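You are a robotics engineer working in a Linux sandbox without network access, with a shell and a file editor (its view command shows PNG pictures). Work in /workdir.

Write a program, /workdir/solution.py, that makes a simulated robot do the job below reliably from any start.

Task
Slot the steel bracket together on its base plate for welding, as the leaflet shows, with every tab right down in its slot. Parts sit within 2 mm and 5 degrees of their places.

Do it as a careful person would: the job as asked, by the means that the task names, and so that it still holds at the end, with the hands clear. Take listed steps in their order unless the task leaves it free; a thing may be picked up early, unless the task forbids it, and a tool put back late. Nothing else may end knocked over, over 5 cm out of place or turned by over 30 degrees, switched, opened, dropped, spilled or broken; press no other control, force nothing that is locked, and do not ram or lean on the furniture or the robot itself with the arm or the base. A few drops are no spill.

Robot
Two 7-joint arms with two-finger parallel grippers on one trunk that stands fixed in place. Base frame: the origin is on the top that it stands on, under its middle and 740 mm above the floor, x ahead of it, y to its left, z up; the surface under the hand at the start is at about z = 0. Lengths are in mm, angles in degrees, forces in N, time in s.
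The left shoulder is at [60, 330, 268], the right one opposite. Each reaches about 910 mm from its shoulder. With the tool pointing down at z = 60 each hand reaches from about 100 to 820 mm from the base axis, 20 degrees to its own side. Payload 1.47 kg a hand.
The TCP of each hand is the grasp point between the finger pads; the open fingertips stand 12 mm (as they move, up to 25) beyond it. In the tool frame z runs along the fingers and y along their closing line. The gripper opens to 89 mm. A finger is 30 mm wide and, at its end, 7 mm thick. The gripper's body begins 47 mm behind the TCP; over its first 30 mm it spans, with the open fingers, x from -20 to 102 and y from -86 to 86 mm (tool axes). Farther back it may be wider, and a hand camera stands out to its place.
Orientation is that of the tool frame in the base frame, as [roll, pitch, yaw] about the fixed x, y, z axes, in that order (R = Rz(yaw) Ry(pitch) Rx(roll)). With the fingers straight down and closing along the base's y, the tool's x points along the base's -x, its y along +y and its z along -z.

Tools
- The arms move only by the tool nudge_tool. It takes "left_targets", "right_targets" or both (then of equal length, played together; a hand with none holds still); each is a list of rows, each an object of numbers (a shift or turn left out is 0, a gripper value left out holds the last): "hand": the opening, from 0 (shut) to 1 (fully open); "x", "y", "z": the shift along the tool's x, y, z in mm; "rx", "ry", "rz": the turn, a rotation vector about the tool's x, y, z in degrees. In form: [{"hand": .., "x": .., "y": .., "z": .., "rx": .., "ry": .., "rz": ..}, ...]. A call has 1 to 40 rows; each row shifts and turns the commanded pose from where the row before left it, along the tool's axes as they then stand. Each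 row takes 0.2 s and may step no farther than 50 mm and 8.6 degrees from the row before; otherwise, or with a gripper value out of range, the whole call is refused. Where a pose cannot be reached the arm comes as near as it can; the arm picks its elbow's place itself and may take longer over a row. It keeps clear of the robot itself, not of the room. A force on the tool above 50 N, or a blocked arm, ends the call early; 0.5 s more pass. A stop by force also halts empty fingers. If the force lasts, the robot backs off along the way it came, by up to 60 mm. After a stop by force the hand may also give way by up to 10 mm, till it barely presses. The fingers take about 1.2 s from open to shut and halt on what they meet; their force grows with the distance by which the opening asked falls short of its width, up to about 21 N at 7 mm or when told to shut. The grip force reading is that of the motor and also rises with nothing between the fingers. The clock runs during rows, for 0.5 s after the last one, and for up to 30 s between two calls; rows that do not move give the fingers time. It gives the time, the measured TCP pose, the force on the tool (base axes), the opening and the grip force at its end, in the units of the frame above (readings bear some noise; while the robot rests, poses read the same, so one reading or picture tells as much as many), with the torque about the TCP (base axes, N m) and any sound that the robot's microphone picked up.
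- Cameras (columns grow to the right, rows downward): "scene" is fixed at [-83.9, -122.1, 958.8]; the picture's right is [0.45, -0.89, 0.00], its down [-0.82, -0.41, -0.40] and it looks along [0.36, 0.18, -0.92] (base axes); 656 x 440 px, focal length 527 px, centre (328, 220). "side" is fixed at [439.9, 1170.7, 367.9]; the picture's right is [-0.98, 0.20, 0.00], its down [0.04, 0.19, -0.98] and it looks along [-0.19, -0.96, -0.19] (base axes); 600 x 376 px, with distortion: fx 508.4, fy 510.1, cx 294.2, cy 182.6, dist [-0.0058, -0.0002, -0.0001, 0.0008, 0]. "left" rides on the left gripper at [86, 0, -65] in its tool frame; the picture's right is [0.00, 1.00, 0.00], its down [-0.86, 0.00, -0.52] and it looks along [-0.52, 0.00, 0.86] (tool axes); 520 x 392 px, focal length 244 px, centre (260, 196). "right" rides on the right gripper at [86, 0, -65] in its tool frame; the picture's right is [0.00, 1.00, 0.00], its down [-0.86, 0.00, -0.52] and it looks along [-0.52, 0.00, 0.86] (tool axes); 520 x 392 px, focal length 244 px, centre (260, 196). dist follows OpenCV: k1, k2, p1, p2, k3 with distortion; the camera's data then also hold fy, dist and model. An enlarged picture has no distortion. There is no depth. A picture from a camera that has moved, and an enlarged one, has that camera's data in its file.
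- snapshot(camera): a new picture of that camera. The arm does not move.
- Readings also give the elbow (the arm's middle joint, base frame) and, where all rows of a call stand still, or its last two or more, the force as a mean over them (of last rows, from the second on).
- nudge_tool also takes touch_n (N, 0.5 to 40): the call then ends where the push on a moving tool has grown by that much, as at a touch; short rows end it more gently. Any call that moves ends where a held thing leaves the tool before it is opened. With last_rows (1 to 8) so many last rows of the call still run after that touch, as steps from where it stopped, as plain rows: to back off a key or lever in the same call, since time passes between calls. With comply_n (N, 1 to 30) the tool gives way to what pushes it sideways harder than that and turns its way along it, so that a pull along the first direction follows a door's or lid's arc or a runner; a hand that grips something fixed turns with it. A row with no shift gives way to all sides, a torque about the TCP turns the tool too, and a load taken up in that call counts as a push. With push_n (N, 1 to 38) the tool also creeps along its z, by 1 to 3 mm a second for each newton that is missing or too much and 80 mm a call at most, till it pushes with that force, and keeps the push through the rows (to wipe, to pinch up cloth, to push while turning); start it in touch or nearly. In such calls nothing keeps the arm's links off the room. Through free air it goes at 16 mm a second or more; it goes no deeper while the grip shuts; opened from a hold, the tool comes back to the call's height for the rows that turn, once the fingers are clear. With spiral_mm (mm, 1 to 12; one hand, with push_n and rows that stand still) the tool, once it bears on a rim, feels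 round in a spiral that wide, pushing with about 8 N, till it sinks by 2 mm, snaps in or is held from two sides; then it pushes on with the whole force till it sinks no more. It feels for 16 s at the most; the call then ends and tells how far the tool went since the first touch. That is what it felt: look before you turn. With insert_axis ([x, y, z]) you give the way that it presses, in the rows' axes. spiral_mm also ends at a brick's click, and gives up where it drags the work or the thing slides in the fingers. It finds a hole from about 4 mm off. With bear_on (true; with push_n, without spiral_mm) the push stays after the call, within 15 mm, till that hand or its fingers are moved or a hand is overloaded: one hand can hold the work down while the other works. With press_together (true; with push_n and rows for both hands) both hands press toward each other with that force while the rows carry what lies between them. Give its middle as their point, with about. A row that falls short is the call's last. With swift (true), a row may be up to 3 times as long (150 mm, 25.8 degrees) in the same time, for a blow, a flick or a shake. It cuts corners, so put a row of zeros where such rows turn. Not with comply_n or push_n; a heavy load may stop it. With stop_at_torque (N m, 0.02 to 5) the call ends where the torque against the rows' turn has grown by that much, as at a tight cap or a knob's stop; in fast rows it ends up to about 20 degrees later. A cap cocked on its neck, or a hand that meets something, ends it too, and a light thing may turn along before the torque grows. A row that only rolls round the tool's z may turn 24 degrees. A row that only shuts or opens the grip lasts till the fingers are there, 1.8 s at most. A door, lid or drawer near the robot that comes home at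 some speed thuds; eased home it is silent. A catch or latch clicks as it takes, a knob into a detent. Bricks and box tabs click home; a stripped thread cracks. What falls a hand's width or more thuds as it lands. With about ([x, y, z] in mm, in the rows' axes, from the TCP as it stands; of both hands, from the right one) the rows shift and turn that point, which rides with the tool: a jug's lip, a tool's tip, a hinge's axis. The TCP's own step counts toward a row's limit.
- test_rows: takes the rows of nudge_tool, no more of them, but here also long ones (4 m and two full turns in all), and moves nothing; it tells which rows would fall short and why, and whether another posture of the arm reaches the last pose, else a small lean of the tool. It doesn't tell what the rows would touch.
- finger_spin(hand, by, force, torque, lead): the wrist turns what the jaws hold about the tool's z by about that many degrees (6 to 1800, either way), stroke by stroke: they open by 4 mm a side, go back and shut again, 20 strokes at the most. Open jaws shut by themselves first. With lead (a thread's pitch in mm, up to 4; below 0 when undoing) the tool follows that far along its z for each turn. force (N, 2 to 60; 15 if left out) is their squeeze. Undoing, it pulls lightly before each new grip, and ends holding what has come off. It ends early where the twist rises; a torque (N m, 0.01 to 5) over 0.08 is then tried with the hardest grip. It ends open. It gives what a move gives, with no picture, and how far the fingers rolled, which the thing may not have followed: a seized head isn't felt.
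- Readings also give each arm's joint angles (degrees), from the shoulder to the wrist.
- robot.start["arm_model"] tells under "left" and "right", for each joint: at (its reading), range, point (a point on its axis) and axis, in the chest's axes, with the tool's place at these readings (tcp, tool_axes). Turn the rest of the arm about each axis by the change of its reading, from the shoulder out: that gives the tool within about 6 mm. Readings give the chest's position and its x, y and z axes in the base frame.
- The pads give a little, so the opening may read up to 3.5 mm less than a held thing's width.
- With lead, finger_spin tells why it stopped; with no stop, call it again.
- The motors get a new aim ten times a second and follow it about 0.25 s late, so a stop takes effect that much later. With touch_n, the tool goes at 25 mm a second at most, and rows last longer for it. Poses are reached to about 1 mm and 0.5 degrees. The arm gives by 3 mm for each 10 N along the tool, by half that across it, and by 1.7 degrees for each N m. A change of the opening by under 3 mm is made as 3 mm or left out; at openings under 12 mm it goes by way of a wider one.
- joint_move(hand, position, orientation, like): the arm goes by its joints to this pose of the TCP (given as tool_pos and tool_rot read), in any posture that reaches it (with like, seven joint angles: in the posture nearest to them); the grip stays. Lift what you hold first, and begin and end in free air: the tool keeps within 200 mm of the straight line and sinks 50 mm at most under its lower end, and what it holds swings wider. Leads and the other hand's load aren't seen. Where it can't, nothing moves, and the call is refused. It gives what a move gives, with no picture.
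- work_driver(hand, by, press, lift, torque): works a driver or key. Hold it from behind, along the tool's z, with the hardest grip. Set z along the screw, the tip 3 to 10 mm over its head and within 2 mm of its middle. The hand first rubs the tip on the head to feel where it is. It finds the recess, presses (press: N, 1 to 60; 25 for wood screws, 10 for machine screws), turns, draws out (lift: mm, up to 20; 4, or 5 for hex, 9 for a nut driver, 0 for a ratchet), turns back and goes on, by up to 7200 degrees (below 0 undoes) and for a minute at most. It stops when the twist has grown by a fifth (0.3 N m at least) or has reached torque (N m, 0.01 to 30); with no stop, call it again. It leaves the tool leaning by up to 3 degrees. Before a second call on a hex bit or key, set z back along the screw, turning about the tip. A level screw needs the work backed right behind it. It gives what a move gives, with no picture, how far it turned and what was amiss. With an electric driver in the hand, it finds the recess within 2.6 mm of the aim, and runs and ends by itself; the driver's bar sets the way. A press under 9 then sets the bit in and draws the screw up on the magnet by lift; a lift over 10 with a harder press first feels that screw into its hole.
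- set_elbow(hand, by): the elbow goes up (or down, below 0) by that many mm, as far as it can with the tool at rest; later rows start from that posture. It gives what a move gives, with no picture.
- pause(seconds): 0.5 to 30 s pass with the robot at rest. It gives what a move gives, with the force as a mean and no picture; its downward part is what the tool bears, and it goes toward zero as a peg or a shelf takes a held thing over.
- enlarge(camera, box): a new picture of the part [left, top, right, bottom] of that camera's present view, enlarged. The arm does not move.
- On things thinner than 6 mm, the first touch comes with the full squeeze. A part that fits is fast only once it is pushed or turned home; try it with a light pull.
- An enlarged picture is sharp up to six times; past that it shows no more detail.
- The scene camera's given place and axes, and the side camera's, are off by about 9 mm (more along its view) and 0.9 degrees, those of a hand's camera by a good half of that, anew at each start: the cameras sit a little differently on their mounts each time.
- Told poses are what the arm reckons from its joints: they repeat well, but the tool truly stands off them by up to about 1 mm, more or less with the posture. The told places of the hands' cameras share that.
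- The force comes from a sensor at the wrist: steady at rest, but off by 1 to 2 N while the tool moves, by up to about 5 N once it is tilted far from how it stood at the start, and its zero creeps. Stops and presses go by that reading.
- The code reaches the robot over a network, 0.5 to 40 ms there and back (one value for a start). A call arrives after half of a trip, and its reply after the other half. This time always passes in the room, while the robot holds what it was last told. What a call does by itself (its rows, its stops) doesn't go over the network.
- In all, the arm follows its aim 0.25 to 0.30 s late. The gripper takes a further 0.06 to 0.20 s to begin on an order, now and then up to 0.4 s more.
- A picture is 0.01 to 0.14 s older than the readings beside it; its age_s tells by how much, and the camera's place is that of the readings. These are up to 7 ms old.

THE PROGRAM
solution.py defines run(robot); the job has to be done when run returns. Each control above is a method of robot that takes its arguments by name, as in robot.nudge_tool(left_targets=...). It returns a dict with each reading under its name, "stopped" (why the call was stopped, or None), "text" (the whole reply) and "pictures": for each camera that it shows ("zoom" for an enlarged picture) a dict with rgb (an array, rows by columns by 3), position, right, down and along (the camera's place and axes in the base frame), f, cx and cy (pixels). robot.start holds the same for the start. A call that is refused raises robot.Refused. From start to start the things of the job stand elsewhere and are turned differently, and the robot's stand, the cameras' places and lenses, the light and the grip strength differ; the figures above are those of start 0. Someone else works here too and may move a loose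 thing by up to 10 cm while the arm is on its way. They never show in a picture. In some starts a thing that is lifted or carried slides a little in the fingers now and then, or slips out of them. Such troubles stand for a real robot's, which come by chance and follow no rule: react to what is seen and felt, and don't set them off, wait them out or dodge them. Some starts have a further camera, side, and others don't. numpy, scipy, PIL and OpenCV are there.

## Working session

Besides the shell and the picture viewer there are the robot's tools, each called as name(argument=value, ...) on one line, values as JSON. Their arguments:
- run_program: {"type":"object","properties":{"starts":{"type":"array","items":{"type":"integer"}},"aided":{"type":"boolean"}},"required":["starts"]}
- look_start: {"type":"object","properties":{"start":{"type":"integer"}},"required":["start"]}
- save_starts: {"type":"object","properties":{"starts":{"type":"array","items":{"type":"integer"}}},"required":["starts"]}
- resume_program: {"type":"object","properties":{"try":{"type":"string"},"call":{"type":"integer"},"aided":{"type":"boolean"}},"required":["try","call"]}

Start 0 reads:
time: 0.0
left_tool_pos: [362.1, 148.5, 335.1]
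left_tool_rot: [-180.0, 0.0, 180.0]
left_contact_force: [0.0, 0.0, 0.0]
left_ft_torque: [0.0, 0.0, 0.0]
left_grip_width: 88.7
left_finger_force: 0.1
left_joint angles: [61.5, -27.3, -23.7, 122.8, -10.7, 82.7, -138.3]
left_elbow: [35.1, 421.1, 550.0]
right_tool_pos: [418.8, -196.3, 257.5]
right_tool_rot: [-180.0, 0.0, 180.0]
right_contact_force: [0.0, 0.0, 0.0]
right_ft_torque: [0.0, 0.0, 0.0]
right_grip_width: 88.7
right_finger_force: 0.0
right_joint angles: [80.5, -30.2, -50.7, 129.0, -24.1, 72.8, -138.5]
right_elbow: [81.1, -454.1, 537.9]
chest position: [-0.0, 0.0, 267.9]
chest axes: [[1.0, 0.0, 0.0], [0.0, 1.0, 0.0], [0.0, 0.0, 1.0]]
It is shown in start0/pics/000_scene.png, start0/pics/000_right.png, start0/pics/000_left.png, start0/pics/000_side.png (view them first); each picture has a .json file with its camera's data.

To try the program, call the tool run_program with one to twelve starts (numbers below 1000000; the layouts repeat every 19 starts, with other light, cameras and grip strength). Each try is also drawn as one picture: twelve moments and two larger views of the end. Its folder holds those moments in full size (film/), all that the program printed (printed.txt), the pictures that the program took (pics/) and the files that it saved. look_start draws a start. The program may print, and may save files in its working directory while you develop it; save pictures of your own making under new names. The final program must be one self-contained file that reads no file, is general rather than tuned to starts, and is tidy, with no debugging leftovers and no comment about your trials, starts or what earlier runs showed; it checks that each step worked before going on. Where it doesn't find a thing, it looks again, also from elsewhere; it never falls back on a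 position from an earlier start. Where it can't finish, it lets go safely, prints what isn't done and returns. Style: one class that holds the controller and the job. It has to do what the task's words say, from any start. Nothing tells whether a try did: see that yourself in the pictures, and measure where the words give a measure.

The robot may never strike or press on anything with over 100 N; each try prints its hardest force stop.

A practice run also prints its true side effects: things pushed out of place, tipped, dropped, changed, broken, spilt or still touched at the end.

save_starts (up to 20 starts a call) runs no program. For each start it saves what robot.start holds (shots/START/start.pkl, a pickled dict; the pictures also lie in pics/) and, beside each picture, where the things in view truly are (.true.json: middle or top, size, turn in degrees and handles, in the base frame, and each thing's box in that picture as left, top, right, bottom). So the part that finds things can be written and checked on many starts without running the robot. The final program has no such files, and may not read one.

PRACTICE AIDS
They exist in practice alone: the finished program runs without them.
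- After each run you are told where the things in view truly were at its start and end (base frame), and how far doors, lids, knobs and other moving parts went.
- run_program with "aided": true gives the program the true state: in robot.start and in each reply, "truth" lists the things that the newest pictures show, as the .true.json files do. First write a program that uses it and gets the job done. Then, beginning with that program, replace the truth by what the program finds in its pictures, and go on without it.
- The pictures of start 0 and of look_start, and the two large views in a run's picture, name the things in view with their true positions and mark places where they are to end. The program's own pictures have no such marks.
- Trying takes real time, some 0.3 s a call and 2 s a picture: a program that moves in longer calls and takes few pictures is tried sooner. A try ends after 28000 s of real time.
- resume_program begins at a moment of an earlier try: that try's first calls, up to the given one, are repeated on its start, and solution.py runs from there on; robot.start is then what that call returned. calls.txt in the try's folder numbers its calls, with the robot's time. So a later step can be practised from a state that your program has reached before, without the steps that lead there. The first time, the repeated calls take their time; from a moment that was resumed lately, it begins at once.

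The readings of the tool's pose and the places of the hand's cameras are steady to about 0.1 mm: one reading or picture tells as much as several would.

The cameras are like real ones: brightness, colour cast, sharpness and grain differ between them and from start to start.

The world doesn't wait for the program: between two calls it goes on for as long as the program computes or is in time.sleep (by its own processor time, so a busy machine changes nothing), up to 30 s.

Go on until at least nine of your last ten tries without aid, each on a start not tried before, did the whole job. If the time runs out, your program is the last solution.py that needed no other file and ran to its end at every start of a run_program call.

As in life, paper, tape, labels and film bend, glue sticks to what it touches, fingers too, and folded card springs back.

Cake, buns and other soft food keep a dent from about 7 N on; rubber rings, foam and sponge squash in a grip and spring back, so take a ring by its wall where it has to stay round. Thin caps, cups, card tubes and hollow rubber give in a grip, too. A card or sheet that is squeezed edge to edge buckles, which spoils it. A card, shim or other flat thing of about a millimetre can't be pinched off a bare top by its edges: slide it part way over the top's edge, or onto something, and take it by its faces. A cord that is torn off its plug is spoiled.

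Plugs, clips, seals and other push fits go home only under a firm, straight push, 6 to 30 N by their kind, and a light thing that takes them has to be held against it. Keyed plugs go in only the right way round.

```bash
cd /workdir; ls -laR . | head -50; cat start0/pics/*.json; nproc; python3 -c "import cv2, scipy, numpy; print(cv2.__version__, scipy.__version__, numpy.__version__)"
```

```text
.:
total 16
drwxr-xr-x  4 agent agent 4096 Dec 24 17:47 .
drwxr-xr-x 22 root  root  4096 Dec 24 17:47 ..
drwxr-xr-x  2 agent agent 4096 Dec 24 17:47 pics
drwxr-xr-x  3 agent agent 4096 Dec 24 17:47 start0

./pics:
total 8
drwxr-xr-x 2 agent agent 4096 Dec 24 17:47 .
drwxr-xr-x 4 agent agent 4096 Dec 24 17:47 ..

./start0:
total 12
drwxr-xr-x 3 agent agent 4096 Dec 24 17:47 .
drwxr-xr-x 4 agent agent 4096 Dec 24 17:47 ..
drwxr-xr-x 2 agent agent 4096 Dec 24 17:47 pics

./start0/pics:
total 1244
drwxr-xr-x 2 agent agent   4096 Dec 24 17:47 .
drwxr-xr-x 3 agent agent   4096 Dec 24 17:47 ..
-rw-r--r-- 1 agent agent    192 Jan  1  1970 000_left.json
-rw-r--r-- 1 agent agent 267768 Jan  1  1970 000_left.png
-rw-r--r-- 1 agent agent    195 Jan  1  1970 000_right.json
-rw-r--r-- 1 agent agent 308210 Jan  1  1970 000_right.png
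-rw-r--r-- 1 agent agent    196 Jan  1  1970 000_scene.json
-rw-r--r-- 1 agent agent 403444 Jan  1  1970 000_scene.png
-rw-r--r-- 1 agent agent    276 Jan  1  1970 000_side.json
-rw-r--r-- 1 agent agent 261877 Jan  1  1970 000_side.png
{"position": [276.0, 147.4, 398.6], "right": [-0.0013, 1.0, -0.0011], "down": [0.8559, 0.0016, 0.517], "along": [0.517, -0.0003, -0.8559], "f": 243.5, "cx": 260.0, "cy": 196.0, "age_s": 0.133}{"position": [332.3, -195.9, 322.4], "right": [-0.0004, 1.0, -0.0011], "down": [0.8557, 0.0009, 0.5173], "along": [0.5173, -0.0007, -0.8557], "f": 243.5, "cx": 260.0, "cy": 196.0, "age_s": 0.119}{"position": [-83.9, -122.1, 958.8], "right": [0.4502, -0.8929, 0.0], "down": [-0.8187, -0.4128, -0.3991], "along": [0.3564, 0.1797, -0.9169], "f": 527.4, "cx": 328.0, "cy": 220.0, "age_s": 0.127}{"position": [439.9, 1170.7, 367.9], "right": [-0.9806, 0.1959, 0.0], "down": [0.0371, 0.1855, -0.9819], "along": [-0.1924, -0.9629, -0.1891], "f": 508.4, "cx": 294.2, "cy": 182.6, "fy": 510.1, "dist": [-0.0058, -0.0002, -0.0001, 0.0008, 0], "model": "radial", "age_s": 0.105}2
4.12.0 1.16.1 2.3.5
```

View /workdir/start0/pics/000_scene.png

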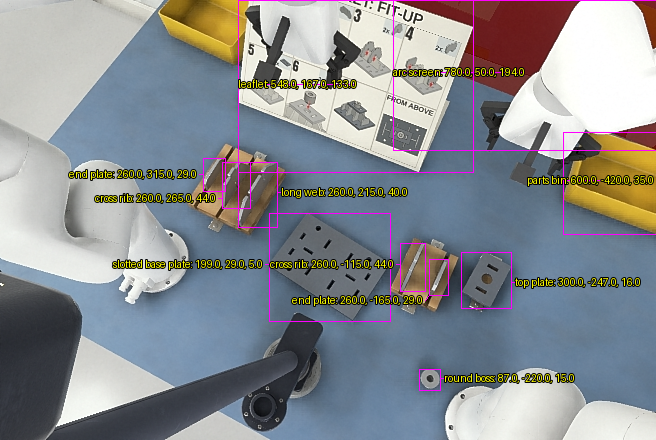

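View /workdir/start0/pics/000_right.png

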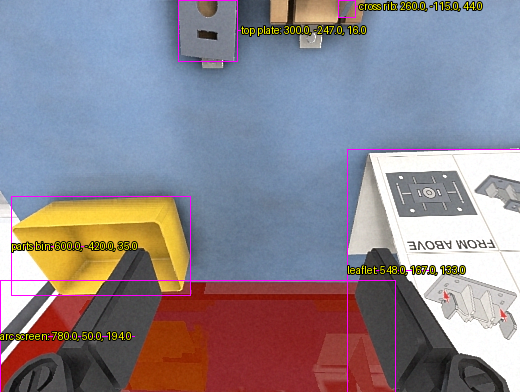

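View /workdir/start0/pics/000_left.png

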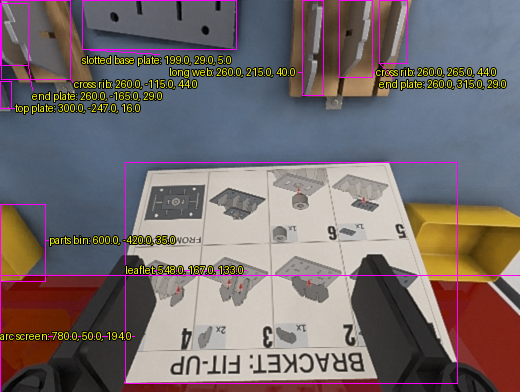

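View /workdir/start0/pics/000_side.png

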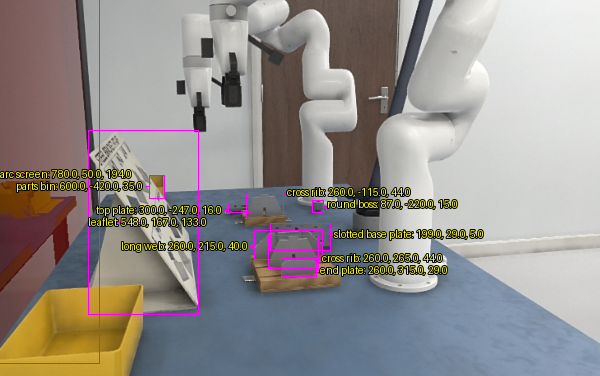

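save_starts(starts=[0,1,2,3,4,5,6,7,8,9,10,11,12,13,14,15,16,17,18])

```text
shots/0: start.pkl, pics/000_scene.true.json, pics/000_right.true.json, pics/000_left.true.json, pics/000_side.true.json
shots/1: start.pkl, pics/000_scene.true.json, pics/000_right.true.json, pics/000_left.true.json, pics/000_side.true.json
shots/2: start.pkl, pics/000_scene.true.json, pics/000_right.true.json, pics/000_left.true.json, pics/000_side.true.json
shots/3: start.pkl, pics/000_scene.true.json, pics/000_right.true.json, pics/000_left.true.json, pics/000_side.true.json
shots/4: start.pkl, pics/000_scene.true.json, pics/000_right.true.json, pics/000_left.true.json, pics/000_side.true.json
shots/5: start.pkl, pics/000_scene.true.json, pics/000_right.true.json, pics/000_left.true.json, pics/000_side.true.json
shots/6: start.pkl, pics/000_scene.true.json, pics/000_right.true.json, pics/000_left.true.json, pics/000_side.true.json
shots/7: start.pkl, pics/000_scene.true.json, pics/000_right.true.json, pics/000_left.true.json, pics/000_side.true.json
shots/8: start.pkl, pics/000_scene.true.json, pics/000_right.true.json, pics/000_left.true.json, pics/000_side.true.json
shots/9: start.pkl, pics/000_scene.true.json, pics/000_right.true.json, pics/000_left.true.json, pics/000_side.true.json
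shots/10: start.pkl, pics/000_scene.true.json, pics/000_right.true.json, pics/000_left.true.json, pics/000_side.true.json
shots/11: start.pkl, pics/000_scene.true.json, pics/000_right.true.json, pics/000_left.true.json, pics/000_side.true.json
shots/12: start.pkl, pics/000_scene.true.json, pics/000_right.true.json, pics/000_left.true.json, pics/000_side.true.json
shots/13: start.pkl, pics/000_scene.true.json, pics/000_right.true.json, pics/000_left.true.json, pics/000_side.true.json
shots/14: start.pkl, pics/000_scene.true.json, pics/000_right.true.json, pics/000_left.true.json, pics/000_side.true.json
shots/15: start.pkl, pics/000_scene.true.json, pics/000_right.true.json, pics/000_left.true.json, pics/000_side.true.json
shots/16: start.pkl, pics/000_scene.true.json, pics/000_right.true.json, pics/000_left.true.json, pics/000_side.true.json
shots/17: start.pkl, pics/000_scene.true.json, pics/000_right.true.json, pics/000_left.true.json, pics/000_side.true.json
shots/18: start.pkl, pics/000_scene.true.json, pics/000_right.true.json, pics/000_left.true.json, pics/000_side.true.json
```

```bash
cd /workdir; ls shots/0 shots/0/pics; cat shots/0/pics/000_scene.true.json; echo; python3 -c "
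import pickle
d=pickle.load(open('shots/0/start.pkl','rb'))
for k,v in d.items():
    if k=='pictures':
        for c,p in v.items(): print(c,{a:(b.shape if a=='rgb' else b) for a,b in p.items()})
    else: print(k,v)
"
```

```text
shots/0:
pics
start.pkl

shots/0/pics:
000_left.json
000_left.png
000_left.true.json
000_right.json
000_right.png
000_right.true.json
000_scene.json
000_scene.png
000_scene.true.json
000_side.json
000_side.png
000_side.true.json
{"time_s": 0.0, "things": [{"name": "slotted base plate", "centre": [199.0, 29.0, 5.0], "size": [190.0, 130.0, 10.0], "yaw": 83.0, "tilt": 0, "foot_top_z": [0.0, 10.0], "box": [269, 213, 390, 321]}, {"name": "long web", "centre": [260.0, 215.0, 40.0], "size": [140.0, 6.0, 69.0], "yaw": 0.0, "tilt": 0, "foot_top_z": [6.0, 75.0], "box": [238, 162, 277, 227]}, {"name": "cross rib", "centre": [260.0, 265.0, 44.0], "size": [100.0, 6.0, 76.0], "yaw": 0.0, "tilt": 0, "foot_top_z": [6.0, 83.0], "box": [222, 162, 250, 208]}, {"name": "end plate", "centre": [260.0, 315.0, 29.0], "size": [64.0, 6.0, 45.0], "yaw": 0.0, "tilt": 0, "foot_top_z": [6.0, 51.0], "box": [203, 158, 225, 191]}, {"name": "cross rib", "centre": [260.0, -115.0, 44.0], "size": [100.0, 6.0, 76.0], "yaw": 0.0, "tilt": 0, "foot_top_z": [6.0, 83.0], "box": [400, 243, 425, 291]}, {"name": "end plate", "centre": [260.0, -165.0, 29.0], "size": [64.0, 6.0, 45.0], "yaw": 0.0, "tilt": 0, "foot_top_z": [6.0, 51.0], "box": [429, 259, 448, 295]}, {"name": "top plate", "centre": [300.0, -247.0, 16.0], "size": [92.0, 56.0, 8.0], "yaw": -6.0, "tilt": 0, "foot_top_z": [12.0, 20.0], "box": [461, 252, 511, 308]}, {"name": "round boss", "centre": [87.0, -220.0, 15.0], "size": [32.0, 32.0, 29.0], "yaw": 50.0, "tilt": 0, "foot_top_z": [0.0, 29.0], "box": [419, 369, 440, 390]}, {"name":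 "leaflet", "centre": [548.0, 167.0, 133.0], "size": [420.0, 193.0, 265.0], "yaw": -88.0, "tilt": 0, "foot_top_z": [0.0, 265.0], "box": [238, 0, 473, 172]}, {"name": "parts bin", "centre": [600.0, -420.0, 35.0], "size": [200.0, 140.0, 70.0], "yaw": -87.0, "tilt": 0, "foot_top_z": [0.0, 70.0], "box": [563, 132, 656, 234]}, {"name": "arc screen", "centre": [780.0, 50.0, 194.0], "size": [440.0, 1440.0, 1867.0], "yaw": 0.0, "tilt": 0, "foot_top_z": [-740.0, 1127.0], "box": [393, 0, 656, 150]}]}
stopped None
text time: 0.0
left_tool_pos: [362.1, 148.5, 335.1]
left_tool_rot: [-180.0, 0.0, 180.0]
left_contact_force: [0.0, 0.0, 0.0]
left_ft_torque: [0.0, 0.0, 0.0]
left_grip_width: 88.7
left_finger_force: 0.1
left_joint angles: [61.5, -27.3, -23.7, 122.8, -10.7, 82.7, -138.3]
left_elbow: [35.1, 421.1, 550.0]
right_tool_pos: [418.8, -196.3, 257.5]
right_tool_rot: [-180.0, 0.0, 180.0]
right_contact_force: [0.0, 0.0, 0.0]
right_ft_torque: [0.0, 0.0, 0.0]
right_grip_width: 88.7
right_finger_force: 0.0
right_joint angles: [80.5, -30.2, -50.7, 129.0, -24.1, 72.8, -138.5]
right_elbow: [81.1, -454.1, 537.9]
chest position: [-0.0, 0.0, 267.9]
chest axes: [[1.0, 0.0, 0.0], [0.0, 1.0, 0.0], [0.0, 0.0, 1.0]]
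time 0.0
left_tool_pos [362.1, 148.5, 335.1]
left_tool_rot [-180.0, 0.0, 180.0]
left_contact_force [0.0, 0.0, 0.0]
left_ft_torque [0.0, 0.0, 0.0]
left_grip_width 88.7
left_finger_force 0.1
left_joint angles [61.5, -27.3, -23.7, 122.8, -10.7, 82.7, -138.3]
left_elbow [35.1, 421.1, 550.0]
right_tool_pos [418.8, -196.3, 257.5]
right_tool_rot [-180.0, 0.0, 180.0]
right_contact_force [0.0, 0.0, 0.0]
right_ft_torque [0.0, 0.0, 0.0]
right_grip_width 88.7
right_finger_force 0.0
right_joint angles [80.5, -30.2, -50.7, 129.0, -24.1, 72.8, -138.5]
right_elbow [81.1, -454.1, 537.9]
chest position [-0.0, 0.0, 267.9]
chest axes [[1.0, 0.0, 0.0], [0.0, 1.0, 0.0], [0.0, 0.0, 1.0]]
scene {'position': array([ -83.9, -122.1,  958.8]), 'right': array([ 0.4502, -0.8929,  0.    ]), 'down': array([-0.8187, -0.4128, -0.3991]), 'along': array([ 0.3564,  0.1797, -0.9169]), 'f': 527.4, 'cx': 328.0, 'cy': 220.0, 'age_s': 0.127, 'rgb': (440, 656, 3)}
right {'position': array([ 332.3, -195.9,  322.4]), 'right': array([-4.0e-04,  1.0e+00, -1.1e-03]), 'down': array([0.8557, 0.0009, 0.5173]), 'along': array([ 5.173e-01, -7.000e-04, -8.557e-01]), 'f': 243.5, 'cx': 260.0, 'cy': 196.0, 'age_s': 0.119, 'rgb': (392, 520, 3)}
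left {'position': array([276. , 147.4, 398.6]), 'right': array([-0.0013,  1.    , -0.0011]), 'down': array([0.8559, 0.0016, 0.517 ]), 'along': array([ 5.170e-01, -3.000e-04, -8.559e-01]), 'f': 243.5, 'cx': 260.0, 'cy': 196.0, 'age_s': 0.133, 'rgb': (392, 520, 3)}
side {'position': array([ 439.9, 1170.7,  367.9]), 'right': array([-0.9806,  0.1959,  0.    ]), 'down': array([ 0.0371,  0.1855, -0.9819]), 'along': array([-0.1924, -0.9629, -0.1891]), 'f': 508.4, 'cx': 294.2, 'cy': 182.6, 'fy': 510.1, 'dist': array([-0.0058, -0.0002, -0.0001,  0.0008,  0.    ]), 'model': 'radial', 'age_s': 0.105, 'rgb': (376, 600, 3)}
arm_model {'left': {'at': [61.54, -27.31, -23.67, 122.77, -10.66, 82.68, -138.34], 'range': [[-175.0, 175.0], [-116.0, 118.0], [-175.0, 175.0], [-3.0, 181.0], [-175.0, 175.0], [-95.0, 178.0], [-175.0, 175.0]], 'point': [[60.0, 330.0, 0.0], [60.0, 330.0, 0.0], [-4.1, 448.2, 260.4], [34.8, 420.7, 282.4], [305.5, 199.2, 314.3], [305.5, 199.2, 314.3], [362.3, 148.7, 217.2]], 'axis': [[0.0, 0.0, -1.0], [0.8792, 0.4765, 0.0], [0.2186, -0.4033, -0.8886], [0.6352, 0.75, -0.1842], [-0.7412, 0.6591, 0.1276], [0.6644, 0.7473, -0.0007], [0.0006, 0.0004, 1.0]], 'slides': [False, False, False, False, False, False, False], 'tcp': [362.2, 148.6, 67.4], 'tool_axes': [[-1.0, -0.0003, 0.0006], [-0.0003, 1.0, -0.0004], [-0.0006, -0.0004, -1.0]]}, 'right': {'at': [80.53, -30.24, -50.68, 129.0, -24.06, 72.82, -138.47], 'range': [[-175.0, 175.0], [-116.0, 118.0], [-175.0, 175.0], [-3.0, 181.0], [-175.0, 175.0], [-95.0, 178.0], [-175.0, 175.0]], 'point': [[60.0, -330.0, 0.0], [60.0, -330.0, 0.0], [35.7, -475.5, 253.2], [80.5, -453.9, 269.9], [362.1, -246.8, 236.3], [362.1, -246.8, 236.3], [419.0, -196.4, 139.2]], 'axis': [[0.0, 0.0, 1.0], [-0.9864, 0.1646, 0.0], [-0.0829, -0.4967, 0.864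], [-0.515, 0.7635, 0.3896], [0.7152, 0.6333, -0.2957], [-0.6629, 0.7487, 0.0], [-0.0002, -0.0001, -1.0]], 'slides': [False, False, False, False, False, False, False], 'tcp': [418.9, -196.4, -10.6], 'tool_axes': [[-1.0, 0.0002, 0.0002], [0.0002, 1.0, -0.0001], [-0.0002, -0.0001, -1.0]]}}
```

```bash
cd /workdir; python3 -c "
import pickle,json,glob
for s in range(19):
    d=pickle.load(open(f'shots/{s}/start.pkl','rb'))
    print('==',s,list(d['pictures']),d['left_tool_pos'],d['right_tool_pos'],d['chest position'],d['left_tool_rot'],d['right_tool_rot'],d['pictures']['scene']['position'],d['pictures']['scene']['f'],d['pictures']['left']['f'], d['arm_model']['left']['point'][0], d['arm_model']['right']['point'][0])
    seen={}
    for f in glob.glob(f'shots/{s}/pics/*.true.json'):
        for t in json.load(open(f))['things']:
            seen[(t['name'],tuple(t['centre']))]=t
    for k in sorted(seen):
        t=seen[k]
        if t['name'] in('arc screen',): continue
        print('   ',t['name'],t['centre'],t['size'],t['yaw'],t['tilt'],t['foot_top_z'])
"
python3 -c "
from PIL import Image
ims=[Image.open(f'/workdir/shots/{s}/pics/000_scene.png') for s in range(19)]
for k in range(0,19,6):
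    W=Image.new('RGB',(656*2,440*3))
    for i,im in enumerate(ims[k:k+6]): W.paste(im,(656*(i%2),440*(i//2)))
    W.save(f'/workdir/pics/m{k}.png')
"
```

```text
== 0 ['scene', 'right', 'left', 'side'] [362.1, 148.5, 335.1] [418.8, -196.3, 257.5] [-0.0, 0.0, 267.9] [-180.0, 0.0, 180.0] [-180.0, 0.0, 180.0] [ -83.9 -122.1  958.8] 527.4 243.5 [60.0, 330.0, 0.0] [60.0, -330.0, 0.0]
    cross rib [260.0, -115.0, 44.0] [100.0, 6.0, 76.0] 0.0 0 [6.0, 83.0]
    cross rib [260.0, 265.0, 44.0] [100.0, 6.0, 76.0] 0.0 0 [6.0, 83.0]
    end plate [260.0, -165.0, 29.0] [64.0, 6.0, 45.0] 0.0 0 [6.0, 51.0]
    end plate [260.0, 315.0, 29.0] [64.0, 6.0, 45.0] 0.0 0 [6.0, 51.0]
    leaflet [548.0, 167.0, 133.0] [420.0, 193.0, 265.0] -88.0 0 [0.0, 265.0]
    long web [260.0, 215.0, 40.0] [140.0, 6.0, 69.0] 0.0 0 [6.0, 75.0]
    parts bin [600.0, -420.0, 35.0] [200.0, 140.0, 70.0] -87.0 0 [0.0, 70.0]
    round boss [87.0, -220.0, 15.0] [32.0, 32.0, 29.0] 50.0 0 [0.0, 29.0]
    slotted base plate [199.0, 29.0, 5.0] [190.0, 130.0, 10.0] 83.0 0 [0.0, 10.0]
    top plate [300.0, -247.0, 16.0] [92.0, 56.0, 8.0] -6.0 0 [12.0, 20.0]
== 1 ['scene', 'right', 'left', 'side'] [346.2, 182.9, 334.6] [386.3, -60.8, 331.5] [-0.2, -0.2, 268.0] [-179.9, -0.1, 180.0] [-180.0, -0.1, -180.0] [ 117.1 -176.4  913.1] 443.6 243.5 [60.0, 330.0, 0.0] [60.0, -330.0, 0.0]
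    cross rib [310.0, -65.0, 44.0] [100.0, 6.0, 76.0] 0.0 0 [6.0, 83.0]
    cross rib [310.0, 315.0, 44.0] [100.0, 6.0, 76.0] 0.0 0 [6.0, 83.0]
    end plate [310.0, -115.0, 29.0] [64.0, 6.0, 45.0] 0.0 0 [6.0, 51.0]
    end plate [310.0, 365.0, 29.0] [64.0, 6.0, 45.0] 0.0 0 [6.0, 51.0]
    leaflet [584.0, 86.0, 133.0] [420.0, 193.0, 265.0] -91.0 0 [0.0, 265.0]
    long web [310.0, 265.0, 40.0] [140.0, 6.0, 69.0] 0.0 0 [6.0, 75.0]
    round boss [431.0, 118.0, 15.0] [32.0, 32.0, 29.0] 106.0 0 [0.0, 29.0]
    slotted base plate [240.0, 79.0, 5.0] [190.0, 130.0, 10.0] 162.0 0 [0.0, 10.0]
    top plate [350.0, -200.0, 16.0] [92.0, 56.0, 8.0] 0.0 0 [12.0, 20.0]
== 2 ['scene', 'right', 'left', 'side'] [371.9, 275.8, 332.0] [450.8, -106.8, 263.7] [0.0, -0.0, 267.8] [180.0, 0.0, 180.0] [-179.9, 0.0, -180.0] [ 64.7  56.6 931.5] 604.4 243.5 [60.0, 330.0, 0.0] [60.0, -330.0, 0.0]
    cross rib [310.0, -65.0, 44.0] [100.0, 6.0, 76.0] 0.0 0 [6.0, 83.0]
    cross rib [310.0, 315.0, 44.0] [100.0, 6.0, 76.0] 0.0 0 [6.0, 83.0]
    end plate [310.0, -115.0, 29.0] [64.0, 6.0, 45.0] 0.0 0 [6.0, 51.0]
    end plate [310.0, 365.0, 29.0] [64.0, 6.0, 45.0] 0.0 0 [6.0, 51.0]
    leaflet [589.0, 35.0, 133.0] [420.0, 193.0, 265.0] -87.0 0 [0.0, 265.0]
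    long web [310.0, 265.0, 40.0] [140.0, 6.0, 69.0] 0.0 0 [6.0, 75.0]
    parts bin [650.0, -370.0, 35.0] [200.0, 140.0, 70.0] -87.0 0 [0.0, 70.0]
    round boss [121.0, 74.0, 15.0] [32.0, 32.0, 29.0] 91.0 0 [0.0, 29.0]
    slotted base plate [284.0, 95.0, 5.0] [190.0, 130.0, 10.0] -91.0 0 [0.0, 10.0]
    top plate [357.0, -196.0, 16.0] [92.0, 56.0, 8.0] -1.0 0 [12.0, 20.0]
== 3 ['scene', 'right', 'left', 'side'] [475.1, 296.7, 242.2] [386.7, -62.1, 325.1] [0.1, -0.0, 268.1] [-180.0, 0.0, 180.0] [180.0, 0.0, -180.0] [ 98.1  71.9 961.8] 604.4 243.5 [60.0, 330.0, 0.0] [60.0, -330.0, 0.0]
    cross rib [310.0, -65.0, 44.0] [100.0, 6.0, 76.0] 0.0 0 [6.0, 83.0]
    cross rib [310.0, 315.0, 44.0] [100.0, 6.0, 76.0] 0.0 0 [6.0, 83.0]
    end plate [310.0, -115.0, 29.0] [64.0, 6.0, 45.0] 0.0 0 [6.0, 51.0]
    end plate [310.0, 365.0, 29.0] [64.0, 6.0, 45.0] 0.0 0 [6.0, 51.0]
    leaflet [577.0, 41.0, 133.0] [420.0, 193.0, 265.0] -83.0 0 [0.0, 265.0]
    long web [310.0, 265.0, 40.0] [140.0, 6.0, 69.0] 0.0 0 [6.0, 75.0]
    parts bin [650.0, 570.0, 35.0] [200.0, 140.0, 70.0] -93.0 0 [0.0, 70.0]
    round boss [159.0, -216.0, 15.0] [32.0, 32.0, 29.0] -166.0 0 [0.0, 29.0]
    slotted base plate [310.0, 112.0, 5.0] [190.0, 130.0, 10.0] 124.0 0 [0.0, 10.0]
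    top plate [359.0, -201.0, 16.0] [92.0, 56.0, 8.0] -1.0 0 [12.0, 20.0]
== 4 ['scene', 'right', 'left', 'side'] [386.3, 62.2, 331.1] [368.4, -281.5, 310.6] [0.1, 0.2, 267.8] [179.9, 0.0, 179.9] [179.9, 0.0, 179.8] [-94.7  -2.2 773.8] 254.8 243.5 [60.0, 330.0, 0.0] [60.0, -330.0, 0.0]
    cross rib [210.0, -165.0, 44.0] [100.0, 6.0, 76.0] 0.0 0 [6.0, 83.0]
    cross rib [210.0, 215.0, 44.0] [100.0, 6.0, 76.0] 0.0 0 [6.0, 83.0]
    end plate [210.0, -215.0, 29.0] [64.0, 6.0, 45.0] 0.0 0 [6.0, 51.0]
    end plate [210.0, 265.0, 29.0] [64.0, 6.0, 45.0] 0.0 0 [6.0, 51.0]
    leaflet [512.0, 17.0, 133.0] [420.0, 193.0, 265.0] -88.0 0 [0.0, 265.0]
    long web [210.0, 165.0, 40.0] [140.0, 6.0, 69.0] 0.0 0 [6.0, 75.0]
    parts bin [550.0, -470.0, 35.0] [200.0, 140.0, 70.0] -87.0 0 [0.0, 70.0]
    round boss [111.0, -124.0, 15.0] [32.0, 32.0, 29.0] 147.0 0 [0.0, 29.0]
    slotted base plate [280.0, -40.0, 5.0] [190.0, 130.0, 10.0] -166.0 0 [0.0, 10.0]
    top plate [250.0, -300.0, 16.0] [92.0, 56.0, 8.0] 0.0 0 [12.0, 20.0]
== 5 ['scene', 'right', 'left', 'side'] [369.9, 277.9, 341.2] [381.2, -89.0, 344.0] [0.0, 0.1, 268.0] [179.9, 0.0, 179.9] [179.9, 0.0, -179.9] [ 92.1  64.  965.9] 604.4 243.5 [60.0, 330.0, 0.0] [60.0, -330.0, 0.0]
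    cross rib [310.0, -65.0, 44.0] [100.0, 6.0, 76.0] 0.0 0 [6.0, 83.0]
    cross rib [310.0, 315.0, 44.0] [100.0, 6.0, 76.0] 0.0 0 [6.0, 83.0]
    end plate [310.0, -115.0, 29.0] [64.0, 6.0, 45.0] 0.0 0 [6.0, 51.0]
    end plate [310.0, 365.0, 29.0] [64.0, 6.0, 45.0] 0.0 0 [6.0, 51.0]
    leaflet [581.0, 95.0, 133.0] [420.0, 193.0, 265.0] -93.0 0 [0.0, 265.0]
    long web [310.0, 265.0, 40.0] [140.0, 6.0, 69.0] 0.0 0 [6.0, 75.0]
    round boss [99.0, -185.0, 15.0] [32.0, 32.0, 29.0] 159.0 0 [0.0, 29.0]
    slotted base plate [353.0, 116.0, 5.0] [190.0, 130.0, 10.0] -101.0 0 [0.0, 10.0]
    top plate [350.0, -204.0, 16.0] [92.0, 56.0, 8.0] 0.0 0 [12.0, 20.0]
== 6 ['scene', 'right', 'left', 'side'] [372.1, 275.1, 298.1] [439.8, -144.0, 250.1] [-0.1, -0.1, 268.0] [179.9, 0.0, 179.9] [180.0, 0.0, -180.0] [-14.8 110.9 974.9] 600.9 243.5 [60.0, 330.0, 0.0] [60.0, -330.0, 0.0]
    cross rib [310.0, -65.0, 44.0] [100.0, 6.0, 76.0] 0.0 0 [6.0, 83.0]
    cross rib [310.0, 315.0, 44.0] [100.0, 6.0, 76.0] 0.0 0 [6.0, 83.0]
    end plate [310.0, -115.0, 29.0] [64.0, 6.0, 45.0] 0.0 0 [6.0, 51.0]
    end plate [310.0, 365.0, 29.0] [64.0, 6.0, 45.0] 0.0 0 [6.0, 51.0]
    leaflet [556.0, 71.0, 133.0] [420.0, 193.0, 265.0] -81.0 0 [0.0, 265.0]
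    long web [310.0, 265.0, 40.0] [140.0, 6.0, 69.0] 0.0 0 [6.0, 75.0]
    parts bin [650.0, -370.0, 35.0] [200.0, 140.0, 70.0] -87.0 0 [0.0, 70.0]
    round boss [366.0, -322.0, 15.0] [32.0, 32.0, 29.0] -57.0 0 [0.0, 29.0]
    slotted base plate [238.0, 86.0, 5.0] [190.0, 130.0, 10.0] -25.0 0 [0.0, 10.0]
    top plate [350.0, -200.0, 16.0] [92.0, 56.0, 8.0] 0.0 0 [12.0, 20.0]
== 7 ['scene', 'right', 'left', 'side'] [405.4, 223.3, 269.7] [449.2, -111.6, 256.4] [0.0, -0.2, 267.8] [180.0, 0.0, 180.0] [-180.0, 0.0, 180.0] [-89.9  -6.2 778. ] 249.5 243.5 [60.0, 330.0, 0.0] [60.0, -330.0, 0.0]
    cross rib [260.0, -65.0, 44.0] [100.0, 6.0, 76.0] 0.0 0 [6.0, 83.0]
    cross rib [260.0, 315.0, 44.0] [100.0, 6.0, 76.0] 0.0 0 [6.0, 83.0]
    end plate [260.0, -115.0, 29.0] [64.0, 6.0, 45.0] 0.0 0 [6.0, 51.0]
    end plate [260.0, 365.0, 29.0] [64.0, 6.0, 45.0] 0.0 0 [6.0, 51.0]
    leaflet [502.0, 153.0, 133.0] [420.0, 193.0, 265.0] -86.0 0 [0.0, 265.0]
    long web [260.0, 265.0, 40.0] [140.0, 6.0, 69.0] 0.0 0 [6.0, 75.0]
    parts bin [600.0, -370.0, 35.0] [200.0, 140.0, 70.0] -87.0 0 [0.0, 70.0]
    round boss [248.0, -322.0, 15.0] [32.0, 32.0, 29.0] 13.0 0 [0.0, 29.0]
    slotted base plate [250.0, 108.0, 5.0] [190.0, 130.0, 10.0] 123.0 0 [0.0, 10.0]
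    top plate [304.0, -204.0, 16.0] [92.0, 56.0, 8.0] 1.0 0 [12.0, 20.0]
== 8 ['scene', 'right', 'left', 'side'] [427.0, 178.4, 266.4] [418.8, -196.6, 307.5] [0.1, 0.0, 268.2] [-180.0, 0.0, -180.0] [180.0, 0.0, -180.0] [ 64.1  20.6 959. ] 517.1 243.5 [60.0, 330.0, 0.0] [60.0, -330.0, 0.0]
    cross rib [260.0, -115.0, 44.0] [100.0, 6.0, 76.0] 0.0 0 [6.0, 83.0]
    cross rib [260.0, 265.0, 44.0] [100.0, 6.0, 76.0] 0.0 0 [6.0, 83.0]
    end plate [260.0, -165.0, 29.0] [64.0, 6.0, 45.0] 0.0 0 [6.0, 51.0]
    end plate [260.0, 315.0, 29.0] [64.0, 6.0, 45.0] 0.0 0 [6.0, 51.0]
    leaflet [555.0, -40.0, 133.0] [420.0, 193.0, 265.0] -89.0 0 [0.0, 265.0]
    long web [260.0, 215.0, 40.0] [140.0, 6.0, 69.0] 0.0 0 [6.0, 75.0]
    parts bin [600.0, -420.0, 35.0] [200.0, 140.0, 70.0] -87.0 0 [0.0, 70.0]
    round boss [151.0, -227.0, 15.0] [32.0, 32.0, 29.0] 101.0 0 [0.0, 29.0]
    slotted base plate [213.0, 45.0, 5.0] [190.0, 130.0, 10.0] -16.0 0 [0.0, 10.0]
    top plate [298.0, -245.0, 16.0] [92.0, 56.0, 8.0] 0.0 0 [12.0, 20.0]
== 9 ['scene', 'right', 'left', 'side'] [442.0, 289.4, 272.2] [380.6, -93.6, 306.3] [0.0, 0.0, 268.0] [-180.0, 0.1, -180.0] [179.9, 0.1, -180.0] [111.8 176.4 945.3] 488.8 243.5 [60.0, 330.0, 0.0] [60.0, -330.0, 0.0]
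    cross rib [310.0, -65.0, 44.0] [100.0, 6.0, 76.0] 0.0 0 [6.0, 83.0]
    cross rib [310.0, 315.0, 44.0] [100.0, 6.0, 76.0] 0.0 0 [6.0, 83.0]
    end plate [310.0, -115.0, 29.0] [64.0, 6.0, 45.0] 0.0 0 [6.0, 51.0]
    end plate [310.0, 365.0, 29.0] [64.0, 6.0, 45.0] 0.0 0 [6.0, 51.0]
    leaflet [601.0, 102.0, 133.0] [420.0, 193.0, 265.0] -94.0 0 [0.0, 265.0]
    long web [310.0, 265.0, 40.0] [140.0, 6.0, 69.0] 0.0 0 [6.0, 75.0]
    parts bin [650.0, 570.0, 35.0] [200.0, 140.0, 70.0] -93.0 0 [0.0, 70.0]
    round boss [427.0, 64.0, 15.0] [32.0, 32.0, 29.0] 30.0 0 [0.0, 29.0]
    slotted base plate [245.0, 128.0, 5.0] [190.0, 130.0, 10.0] -173.0 0 [0.0, 10.0]
    top plate [355.0, -202.0, 16.0] [92.0, 56.0, 8.0] -4.0 0 [12.0, 20.0]
== 10 ['scene', 'right', 'left', 'side'] [393.2, 244.1, 273.3] [449.2, -110.7, 268.0] [0.0, 0.1, 268.1] [-180.0, 0.0, 180.0] [-180.0, 0.0, -180.0] [198.9 142.5 974.9] 474.2 243.5 [60.0, 330.0, 0.0] [60.0, -330.0, 0.0]
    cross rib [310.0, -65.0, 44.0] [100.0, 6.0, 76.0] 0.0 0 [6.0, 83.0]
    cross rib [310.0, 315.0, 44.0] [100.0, 6.0, 76.0] 0.0 0 [6.0, 83.0]
    end plate [310.0, -115.0, 29.0] [64.0, 6.0, 45.0] 0.0 0 [6.0, 51.0]
    end plate [310.0, 365.0, 29.0] [64.0, 6.0, 45.0] 0.0 0 [6.0, 51.0]
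    leaflet [567.0, 132.0, 133.0] [420.0, 193.0, 265.0] -98.0 0 [0.0, 265.0]
    long web [310.0, 265.0, 40.0] [140.0, 6.0, 69.0] 0.0 0 [6.0, 75.0]
    parts bin [650.0, -370.0, 35.0] [200.0, 140.0, 70.0] -87.0 0 [0.0, 70.0]
    round boss [167.0, -204.0, 15.0] [32.0, 32.0, 29.0] -112.0 0 [0.0, 29.0]
    slotted base plate [238.0, 83.0, 5.0] [190.0, 130.0, 10.0] -83.0 0 [0.0, 10.0]
    top plate [350.0, -200.0, 16.0] [92.0, 56.0, 8.0] 0.0 0 [12.0, 20.0]
== 11 ['scene', 'right', 'left', 'side'] [434.7, 298.5, 264.3] [540.5, -94.3, 266.2] [0.0, 0.1, 268.0] [-179.9, 0.0, -179.6] [180.0, 0.0, -180.0] [ 86.9 197.1 931.1] 527.3 243.5 [60.0, 330.0, 0.0] [60.0, -330.0, 0.0]
    cross rib [310.0, -65.0, 44.0] [100.0, 6.0, 76.0] 0.0 0 [6.0, 83.0]
    cross rib [310.0, 315.0, 44.0] [100.0, 6.0, 76.0] 0.0 0 [6.0, 83.0]
    end plate [310.0, -115.0, 29.0] [64.0, 6.0, 45.0] 0.0 0 [6.0, 51.0]
    end plate [310.0, 365.0, 29.0] [64.0, 6.0, 45.0] 0.0 0 [6.0, 51.0]
    leaflet [613.0, 80.0, 133.0] [420.0, 193.0, 265.0] -88.0 0 [0.0, 265.0]
    long web [310.0, 265.0, 40.0] [140.0, 6.0, 69.0] 0.0 0 [6.0, 75.0]
    parts bin [650.0, -370.0, 35.0] [200.0, 140.0, 70.0] -87.0 0 [0.0, 70.0]
    parts bin [650.0, 570.0, 35.0] [200.0, 140.0, 70.0] -93.0 0 [0.0, 70.0]
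    round boss [238.0, -144.0, 15.0] [32.0, 32.0, 29.0] 150.0 0 [0.0, 29.0]
    slotted base plate [291.0, 98.0, 5.0] [190.0, 130.0, 10.0] -59.0 0 [0.0, 10.0]
    top plate [345.0, -205.0, 16.0] [92.0, 56.0, 8.0] 7.0 0 [12.0, 20.0]
== 12 ['scene', 'right', 'left', 'side'] [427.3, 179.0, 285.1] [420.6, -192.9, 268.0] [-0.1, -0.0, 267.9] [-179.9, 0.1, -179.9] [-179.9, 0.0, -179.9] [ 68.2  81.6 945.5] 510.8 243.5 [60.0, 330.0, 0.0] [60.0, -330.0, 0.0]
    cross rib [260.0, -115.0, 44.0] [100.0, 6.0, 76.0] 0.0 0 [6.0, 83.0]
    cross rib [260.0, 265.0, 44.0] [100.0, 6.0, 76.0] 0.0 0 [6.0, 83.0]
    end plate [260.0, -165.0, 29.0] [64.0, 6.0, 45.0] 0.0 0 [6.0, 51.0]
    end plate [260.0, 315.0, 29.0] [64.0, 6.0, 45.0] 0.0 0 [6.0, 51.0]
    leaflet [562.0, 46.0, 133.0] [420.0, 193.0, 265.0] -92.0 0 [0.0, 265.0]
    long web [260.0, 215.0, 40.0] [140.0, 6.0, 69.0] 0.0 0 [6.0, 75.0]
    parts bin [600.0, -420.0, 35.0] [200.0, 140.0, 70.0] -87.0 0 [0.0, 70.0]
    round boss [379.0, -88.0, 15.0] [32.0, 32.0, 29.0] -86.0 0 [0.0, 29.0]
    slotted base plate [202.0, 57.0, 5.0] [190.0, 130.0, 10.0] -134.0 0 [0.0, 10.0]
    top plate [300.0, -250.0, 16.0] [92.0, 56.0, 8.0] 0.0 0 [12.0, 20.0]
== 13 ['scene', 'right', 'left', 'side'] [412.2, 210.5, 281.0] [424.5, -183.3, 274.4] [-0.1, 0.1, 268.1] [180.0, -0.1, 180.0] [-180.0, -0.1, 180.0] [ 53.5 -15.3 938.1] 604.4 243.5 [60.0, 330.0, 0.0] [60.0, -330.0, 0.0]
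    cross rib [260.0, -115.0, 44.0] [100.0, 6.0, 76.0] 0.0 0 [6.0, 83.0]
    cross rib [260.0, 265.0, 44.0] [100.0, 6.0, 76.0] 0.0 0 [6.0, 83.0]
    end plate [260.0, -165.0, 29.0] [64.0, 6.0, 45.0] 0.0 0 [6.0, 51.0]
    end plate [260.0, 315.0, 29.0] [64.0, 6.0, 45.0] 0.0 0 [6.0, 51.0]
    leaflet [533.0, 9.0, 133.0] [420.0, 193.0, 265.0] -89.0 0 [0.0, 265.0]
    long web [260.0, 215.0, 40.0] [140.0, 6.0, 69.0] 0.0 0 [6.0, 75.0]
    parts bin [600.0, -420.0, 35.0] [200.0, 140.0, 70.0] -87.0 0 [0.0, 70.0]
    parts bin [600.0, 520.0, 35.0] [200.0, 140.0, 70.0] -93.0 0 [0.0, 70.0]
    round boss [136.0, -180.0, 15.0] [32.0, 32.0, 29.0] -166.0 0 [0.0, 29.0]
    slotted base plate [260.0, 79.0, 5.0] [190.0, 130.0, 10.0] -56.0 0 [0.0, 10.0]
    top plate [300.0, -250.0, 16.0] [92.0, 56.0, 8.0] 0.0 0 [12.0, 20.0]
== 14 ['scene', 'right', 'left', 'side'] [363.7, 145.3, 341.3] [434.2, -159.7, 275.9] [0.1, -0.0, 268.0] [-180.0, 0.0, -179.9] [-180.0, 0.0, -180.0] [ 165.  -171.9 1001.3] 493.7 243.5 [60.0, 330.0, 0.0] [60.0, -330.0, 0.0]
    cross rib [260.0, -115.0, 44.0] [100.0, 6.0, 76.0] 0.0 0 [6.0, 83.0]
    cross rib [260.0, 265.0, 44.0] [100.0, 6.0, 76.0] 0.0 0 [6.0, 83.0]
    end plate [260.0, -165.0, 29.0] [64.0, 6.0, 45.0] 0.0 0 [6.0, 51.0]
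    end plate [260.0, 315.0, 29.0] [64.0, 6.0, 45.0] 0.0 0 [6.0, 51.0]
    leaflet [520.0, 34.0, 133.0] [420.0, 193.0, 265.0] -100.0 0 [0.0, 265.0]
    long web [260.0, 215.0, 40.0] [140.0, 6.0, 69.0] 0.0 0 [6.0, 75.0]
    parts bin [600.0, -420.0, 35.0] [200.0, 140.0, 70.0] -87.0 0 [0.0, 70.0]
    round boss [420.0, -303.0, 15.0] [32.0, 32.0, 29.0] 11.0 0 [0.0, 29.0]
    slotted base plate [224.0, 46.0, 5.0] [190.0, 130.0, 10.0] 66.0 0 [0.0, 10.0]
    top plate [300.0, -250.0, 16.0] [92.0, 56.0, 8.0] 0.0 0 [12.0, 20.0]
== 15 ['scene', 'right', 'left', 'side'] [423.3, 186.7, 264.8] [443.2, -132.8, 281.7] [0.1, -0.2, 267.9] [-180.0, 0.0, -180.0] [180.0, 0.0, 180.0] [-42.5 -75.4 923.7] 591.8 243.5 [60.0, 330.0, 0.0] [60.0, -330.0, 0.0]
    cross rib [260.0, -115.0, 44.0] [100.0, 6.0, 76.0] 0.0 0 [6.0, 83.0]
    cross rib [260.0, 265.0, 44.0] [100.0, 6.0, 76.0] 0.0 0 [6.0, 83.0]
    end plate [260.0, -165.0, 29.0] [64.0, 6.0, 45.0] 0.0 0 [6.0, 51.0]
    end plate [260.0, 315.0, 29.0] [64.0, 6.0, 45.0] 0.0 0 [6.0, 51.0]
    leaflet [521.0, 95.0, 133.0] [420.0, 193.0, 265.0] -97.0 0 [0.0, 265.0]
    long web [260.0, 215.0, 40.0] [140.0, 6.0, 69.0] 0.0 0 [6.0, 75.0]
    parts bin [600.0, -420.0, 35.0] [200.0, 140.0, 70.0] -87.0 0 [0.0, 70.0]
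    parts bin [600.0, 520.0, 35.0] [200.0, 140.0, 70.0] -93.0 0 [0.0, 70.0]
    round boss [218.0, -203.0, 15.0] [32.0, 32.0, 29.0] 96.0 0 [0.0, 29.0]
    slotted base plate [250.0, 88.0, 5.0] [190.0, 130.0, 10.0] -33.0 0 [0.0, 10.0]
    top plate [300.0, -250.0, 16.0] [92.0, 56.0, 8.0] 0.0 0 [12.0, 20.0]
== 16 ['scene', 'right', 'left', 'side'] [424.7, 185.7, 293.9] [424.9, -183.2, 299.6] [-0.1, 0.2, 267.9] [179.9, 0.1, -180.0] [-180.0, 0.0, -180.0] [ 36.6 -63.8 952. ] 577.6 243.5 [60.0, 330.0, 0.0] [60.0, -330.0, 0.0]
    cross rib [260.0, -115.0, 44.0] [100.0, 6.0, 76.0] 0.0 0 [6.0, 83.0]
    cross rib [260.0, 265.0, 44.0] [100.0, 6.0, 76.0] 0.0 0 [6.0, 83.0]
    end plate [260.0, -165.0, 29.0] [64.0, 6.0, 45.0] 0.0 0 [6.0, 51.0]
    end plate [260.0, 315.0, 29.0] [64.0, 6.0, 45.0] 0.0 0 [6.0, 51.0]
    leaflet [544.0, 115.0, 133.0] [420.0, 193.0, 265.0] -85.0 0 [0.0, 265.0]
    long web [260.0, 215.0, 40.0] [140.0, 6.0, 69.0] 0.0 0 [6.0, 75.0]
    parts bin [600.0, -420.0, 35.0] [200.0, 140.0, 70.0] -87.0 0 [0.0, 70.0]
    round boss [266.0, -317.0, 15.0] [32.0, 32.0, 29.0] -165.0 0 [0.0, 29.0]
    slotted base plate [276.0, 18.0, 5.0] [190.0, 130.0, 10.0] -12.0 0 [0.0, 10.0]
    top plate [300.0, -250.0, 16.0] [92.0, 56.0, 8.0] 0.0 0 [12.0, 20.0]
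== 17 ['scene', 'right', 'left', 'side'] [387.7, 253.0, 321.3] [451.0, -103.4, 285.0] [0.1, 0.0, 268.0] [179.9, 0.1, -179.9] [-180.0, 0.1, -180.0] [ -7.6 121.8 969.9] 604.4 243.5 [60.0, 330.0, 0.0] [60.0, -330.0, 0.0]
    cross rib [310.0, -65.0, 44.0] [100.0, 6.0, 76.0] 0.0 0 [6.0, 83.0]
    cross rib [310.0, 315.0, 44.0] [100.0, 6.0, 76.0] 0.0 0 [6.0, 83.0]
    end plate [310.0, -115.0, 29.0] [64.0, 6.0, 45.0] 0.0 0 [6.0, 51.0]
    end plate [310.0, 365.0, 29.0] [64.0, 6.0, 45.0] 0.0 0 [6.0, 51.0]
    leaflet [586.0, 225.0, 133.0] [420.0, 193.0, 265.0] -102.0 0 [0.0, 265.0]
    long web [310.0, 265.0, 40.0] [140.0, 6.0, 69.0] 0.0 0 [6.0, 75.0]
    parts bin [650.0, -370.0, 35.0] [200.0, 140.0, 70.0] -87.0 0 [0.0, 70.0]
    round boss [160.0, -202.0, 15.0] [32.0, 32.0, 29.0] -31.0 0 [0.0, 29.0]
    slotted base plate [318.0, 97.0, 5.0] [190.0, 130.0, 10.0] 127.0 0 [0.0, 10.0]
    top plate [350.0, -200.0, 16.0] [92.0, 56.0, 8.0] 0.0 0 [12.0, 20.0]
== 18 ['scene', 'right', 'left', 'side'] [376.1, 106.7, 292.1] [364.7, -143.1, 327.8] [-0.1, 0.0, 268.1] [180.0, -0.1, 179.9] [-180.0, 0.0, 179.9] [175.2 -97.4 974. ] 464.7 243.5 [60.0, 330.0, 0.0] [60.0, -330.0, 0.0]
    cross rib [260.0, -115.0, 44.0] [100.0, 6.0, 76.0] 0.0 0 [6.0, 83.0]
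    cross rib [260.0, 265.0, 44.0] [100.0, 6.0, 76.0] 0.0 0 [6.0, 83.0]
    end plate [260.0, -165.0, 29.0] [64.0, 6.0, 45.0] 0.0 0 [6.0, 51.0]
    end plate [260.0, 315.0, 29.0] [64.0, 6.0, 45.0] 0.0 0 [6.0, 51.0]
    leaflet [514.0, 134.0, 133.0] [420.0, 193.0, 265.0] -93.0 0 [0.0, 265.0]
    long web [260.0, 215.0, 40.0] [140.0, 6.0, 69.0] 0.0 0 [6.0, 75.0]
    round boss [434.0, -122.0, 15.0] [32.0, 32.0, 29.0] 9.0 0 [0.0, 29.0]
    slotted base plate [224.0, 32.0, 5.0] [190.0, 130.0, 10.0] 148.0 0 [0.0, 10.0]
    top plate [300.0, -250.0, 16.0] [92.0, 56.0, 8.0] 0.0 0 [12.0, 20.0]
```

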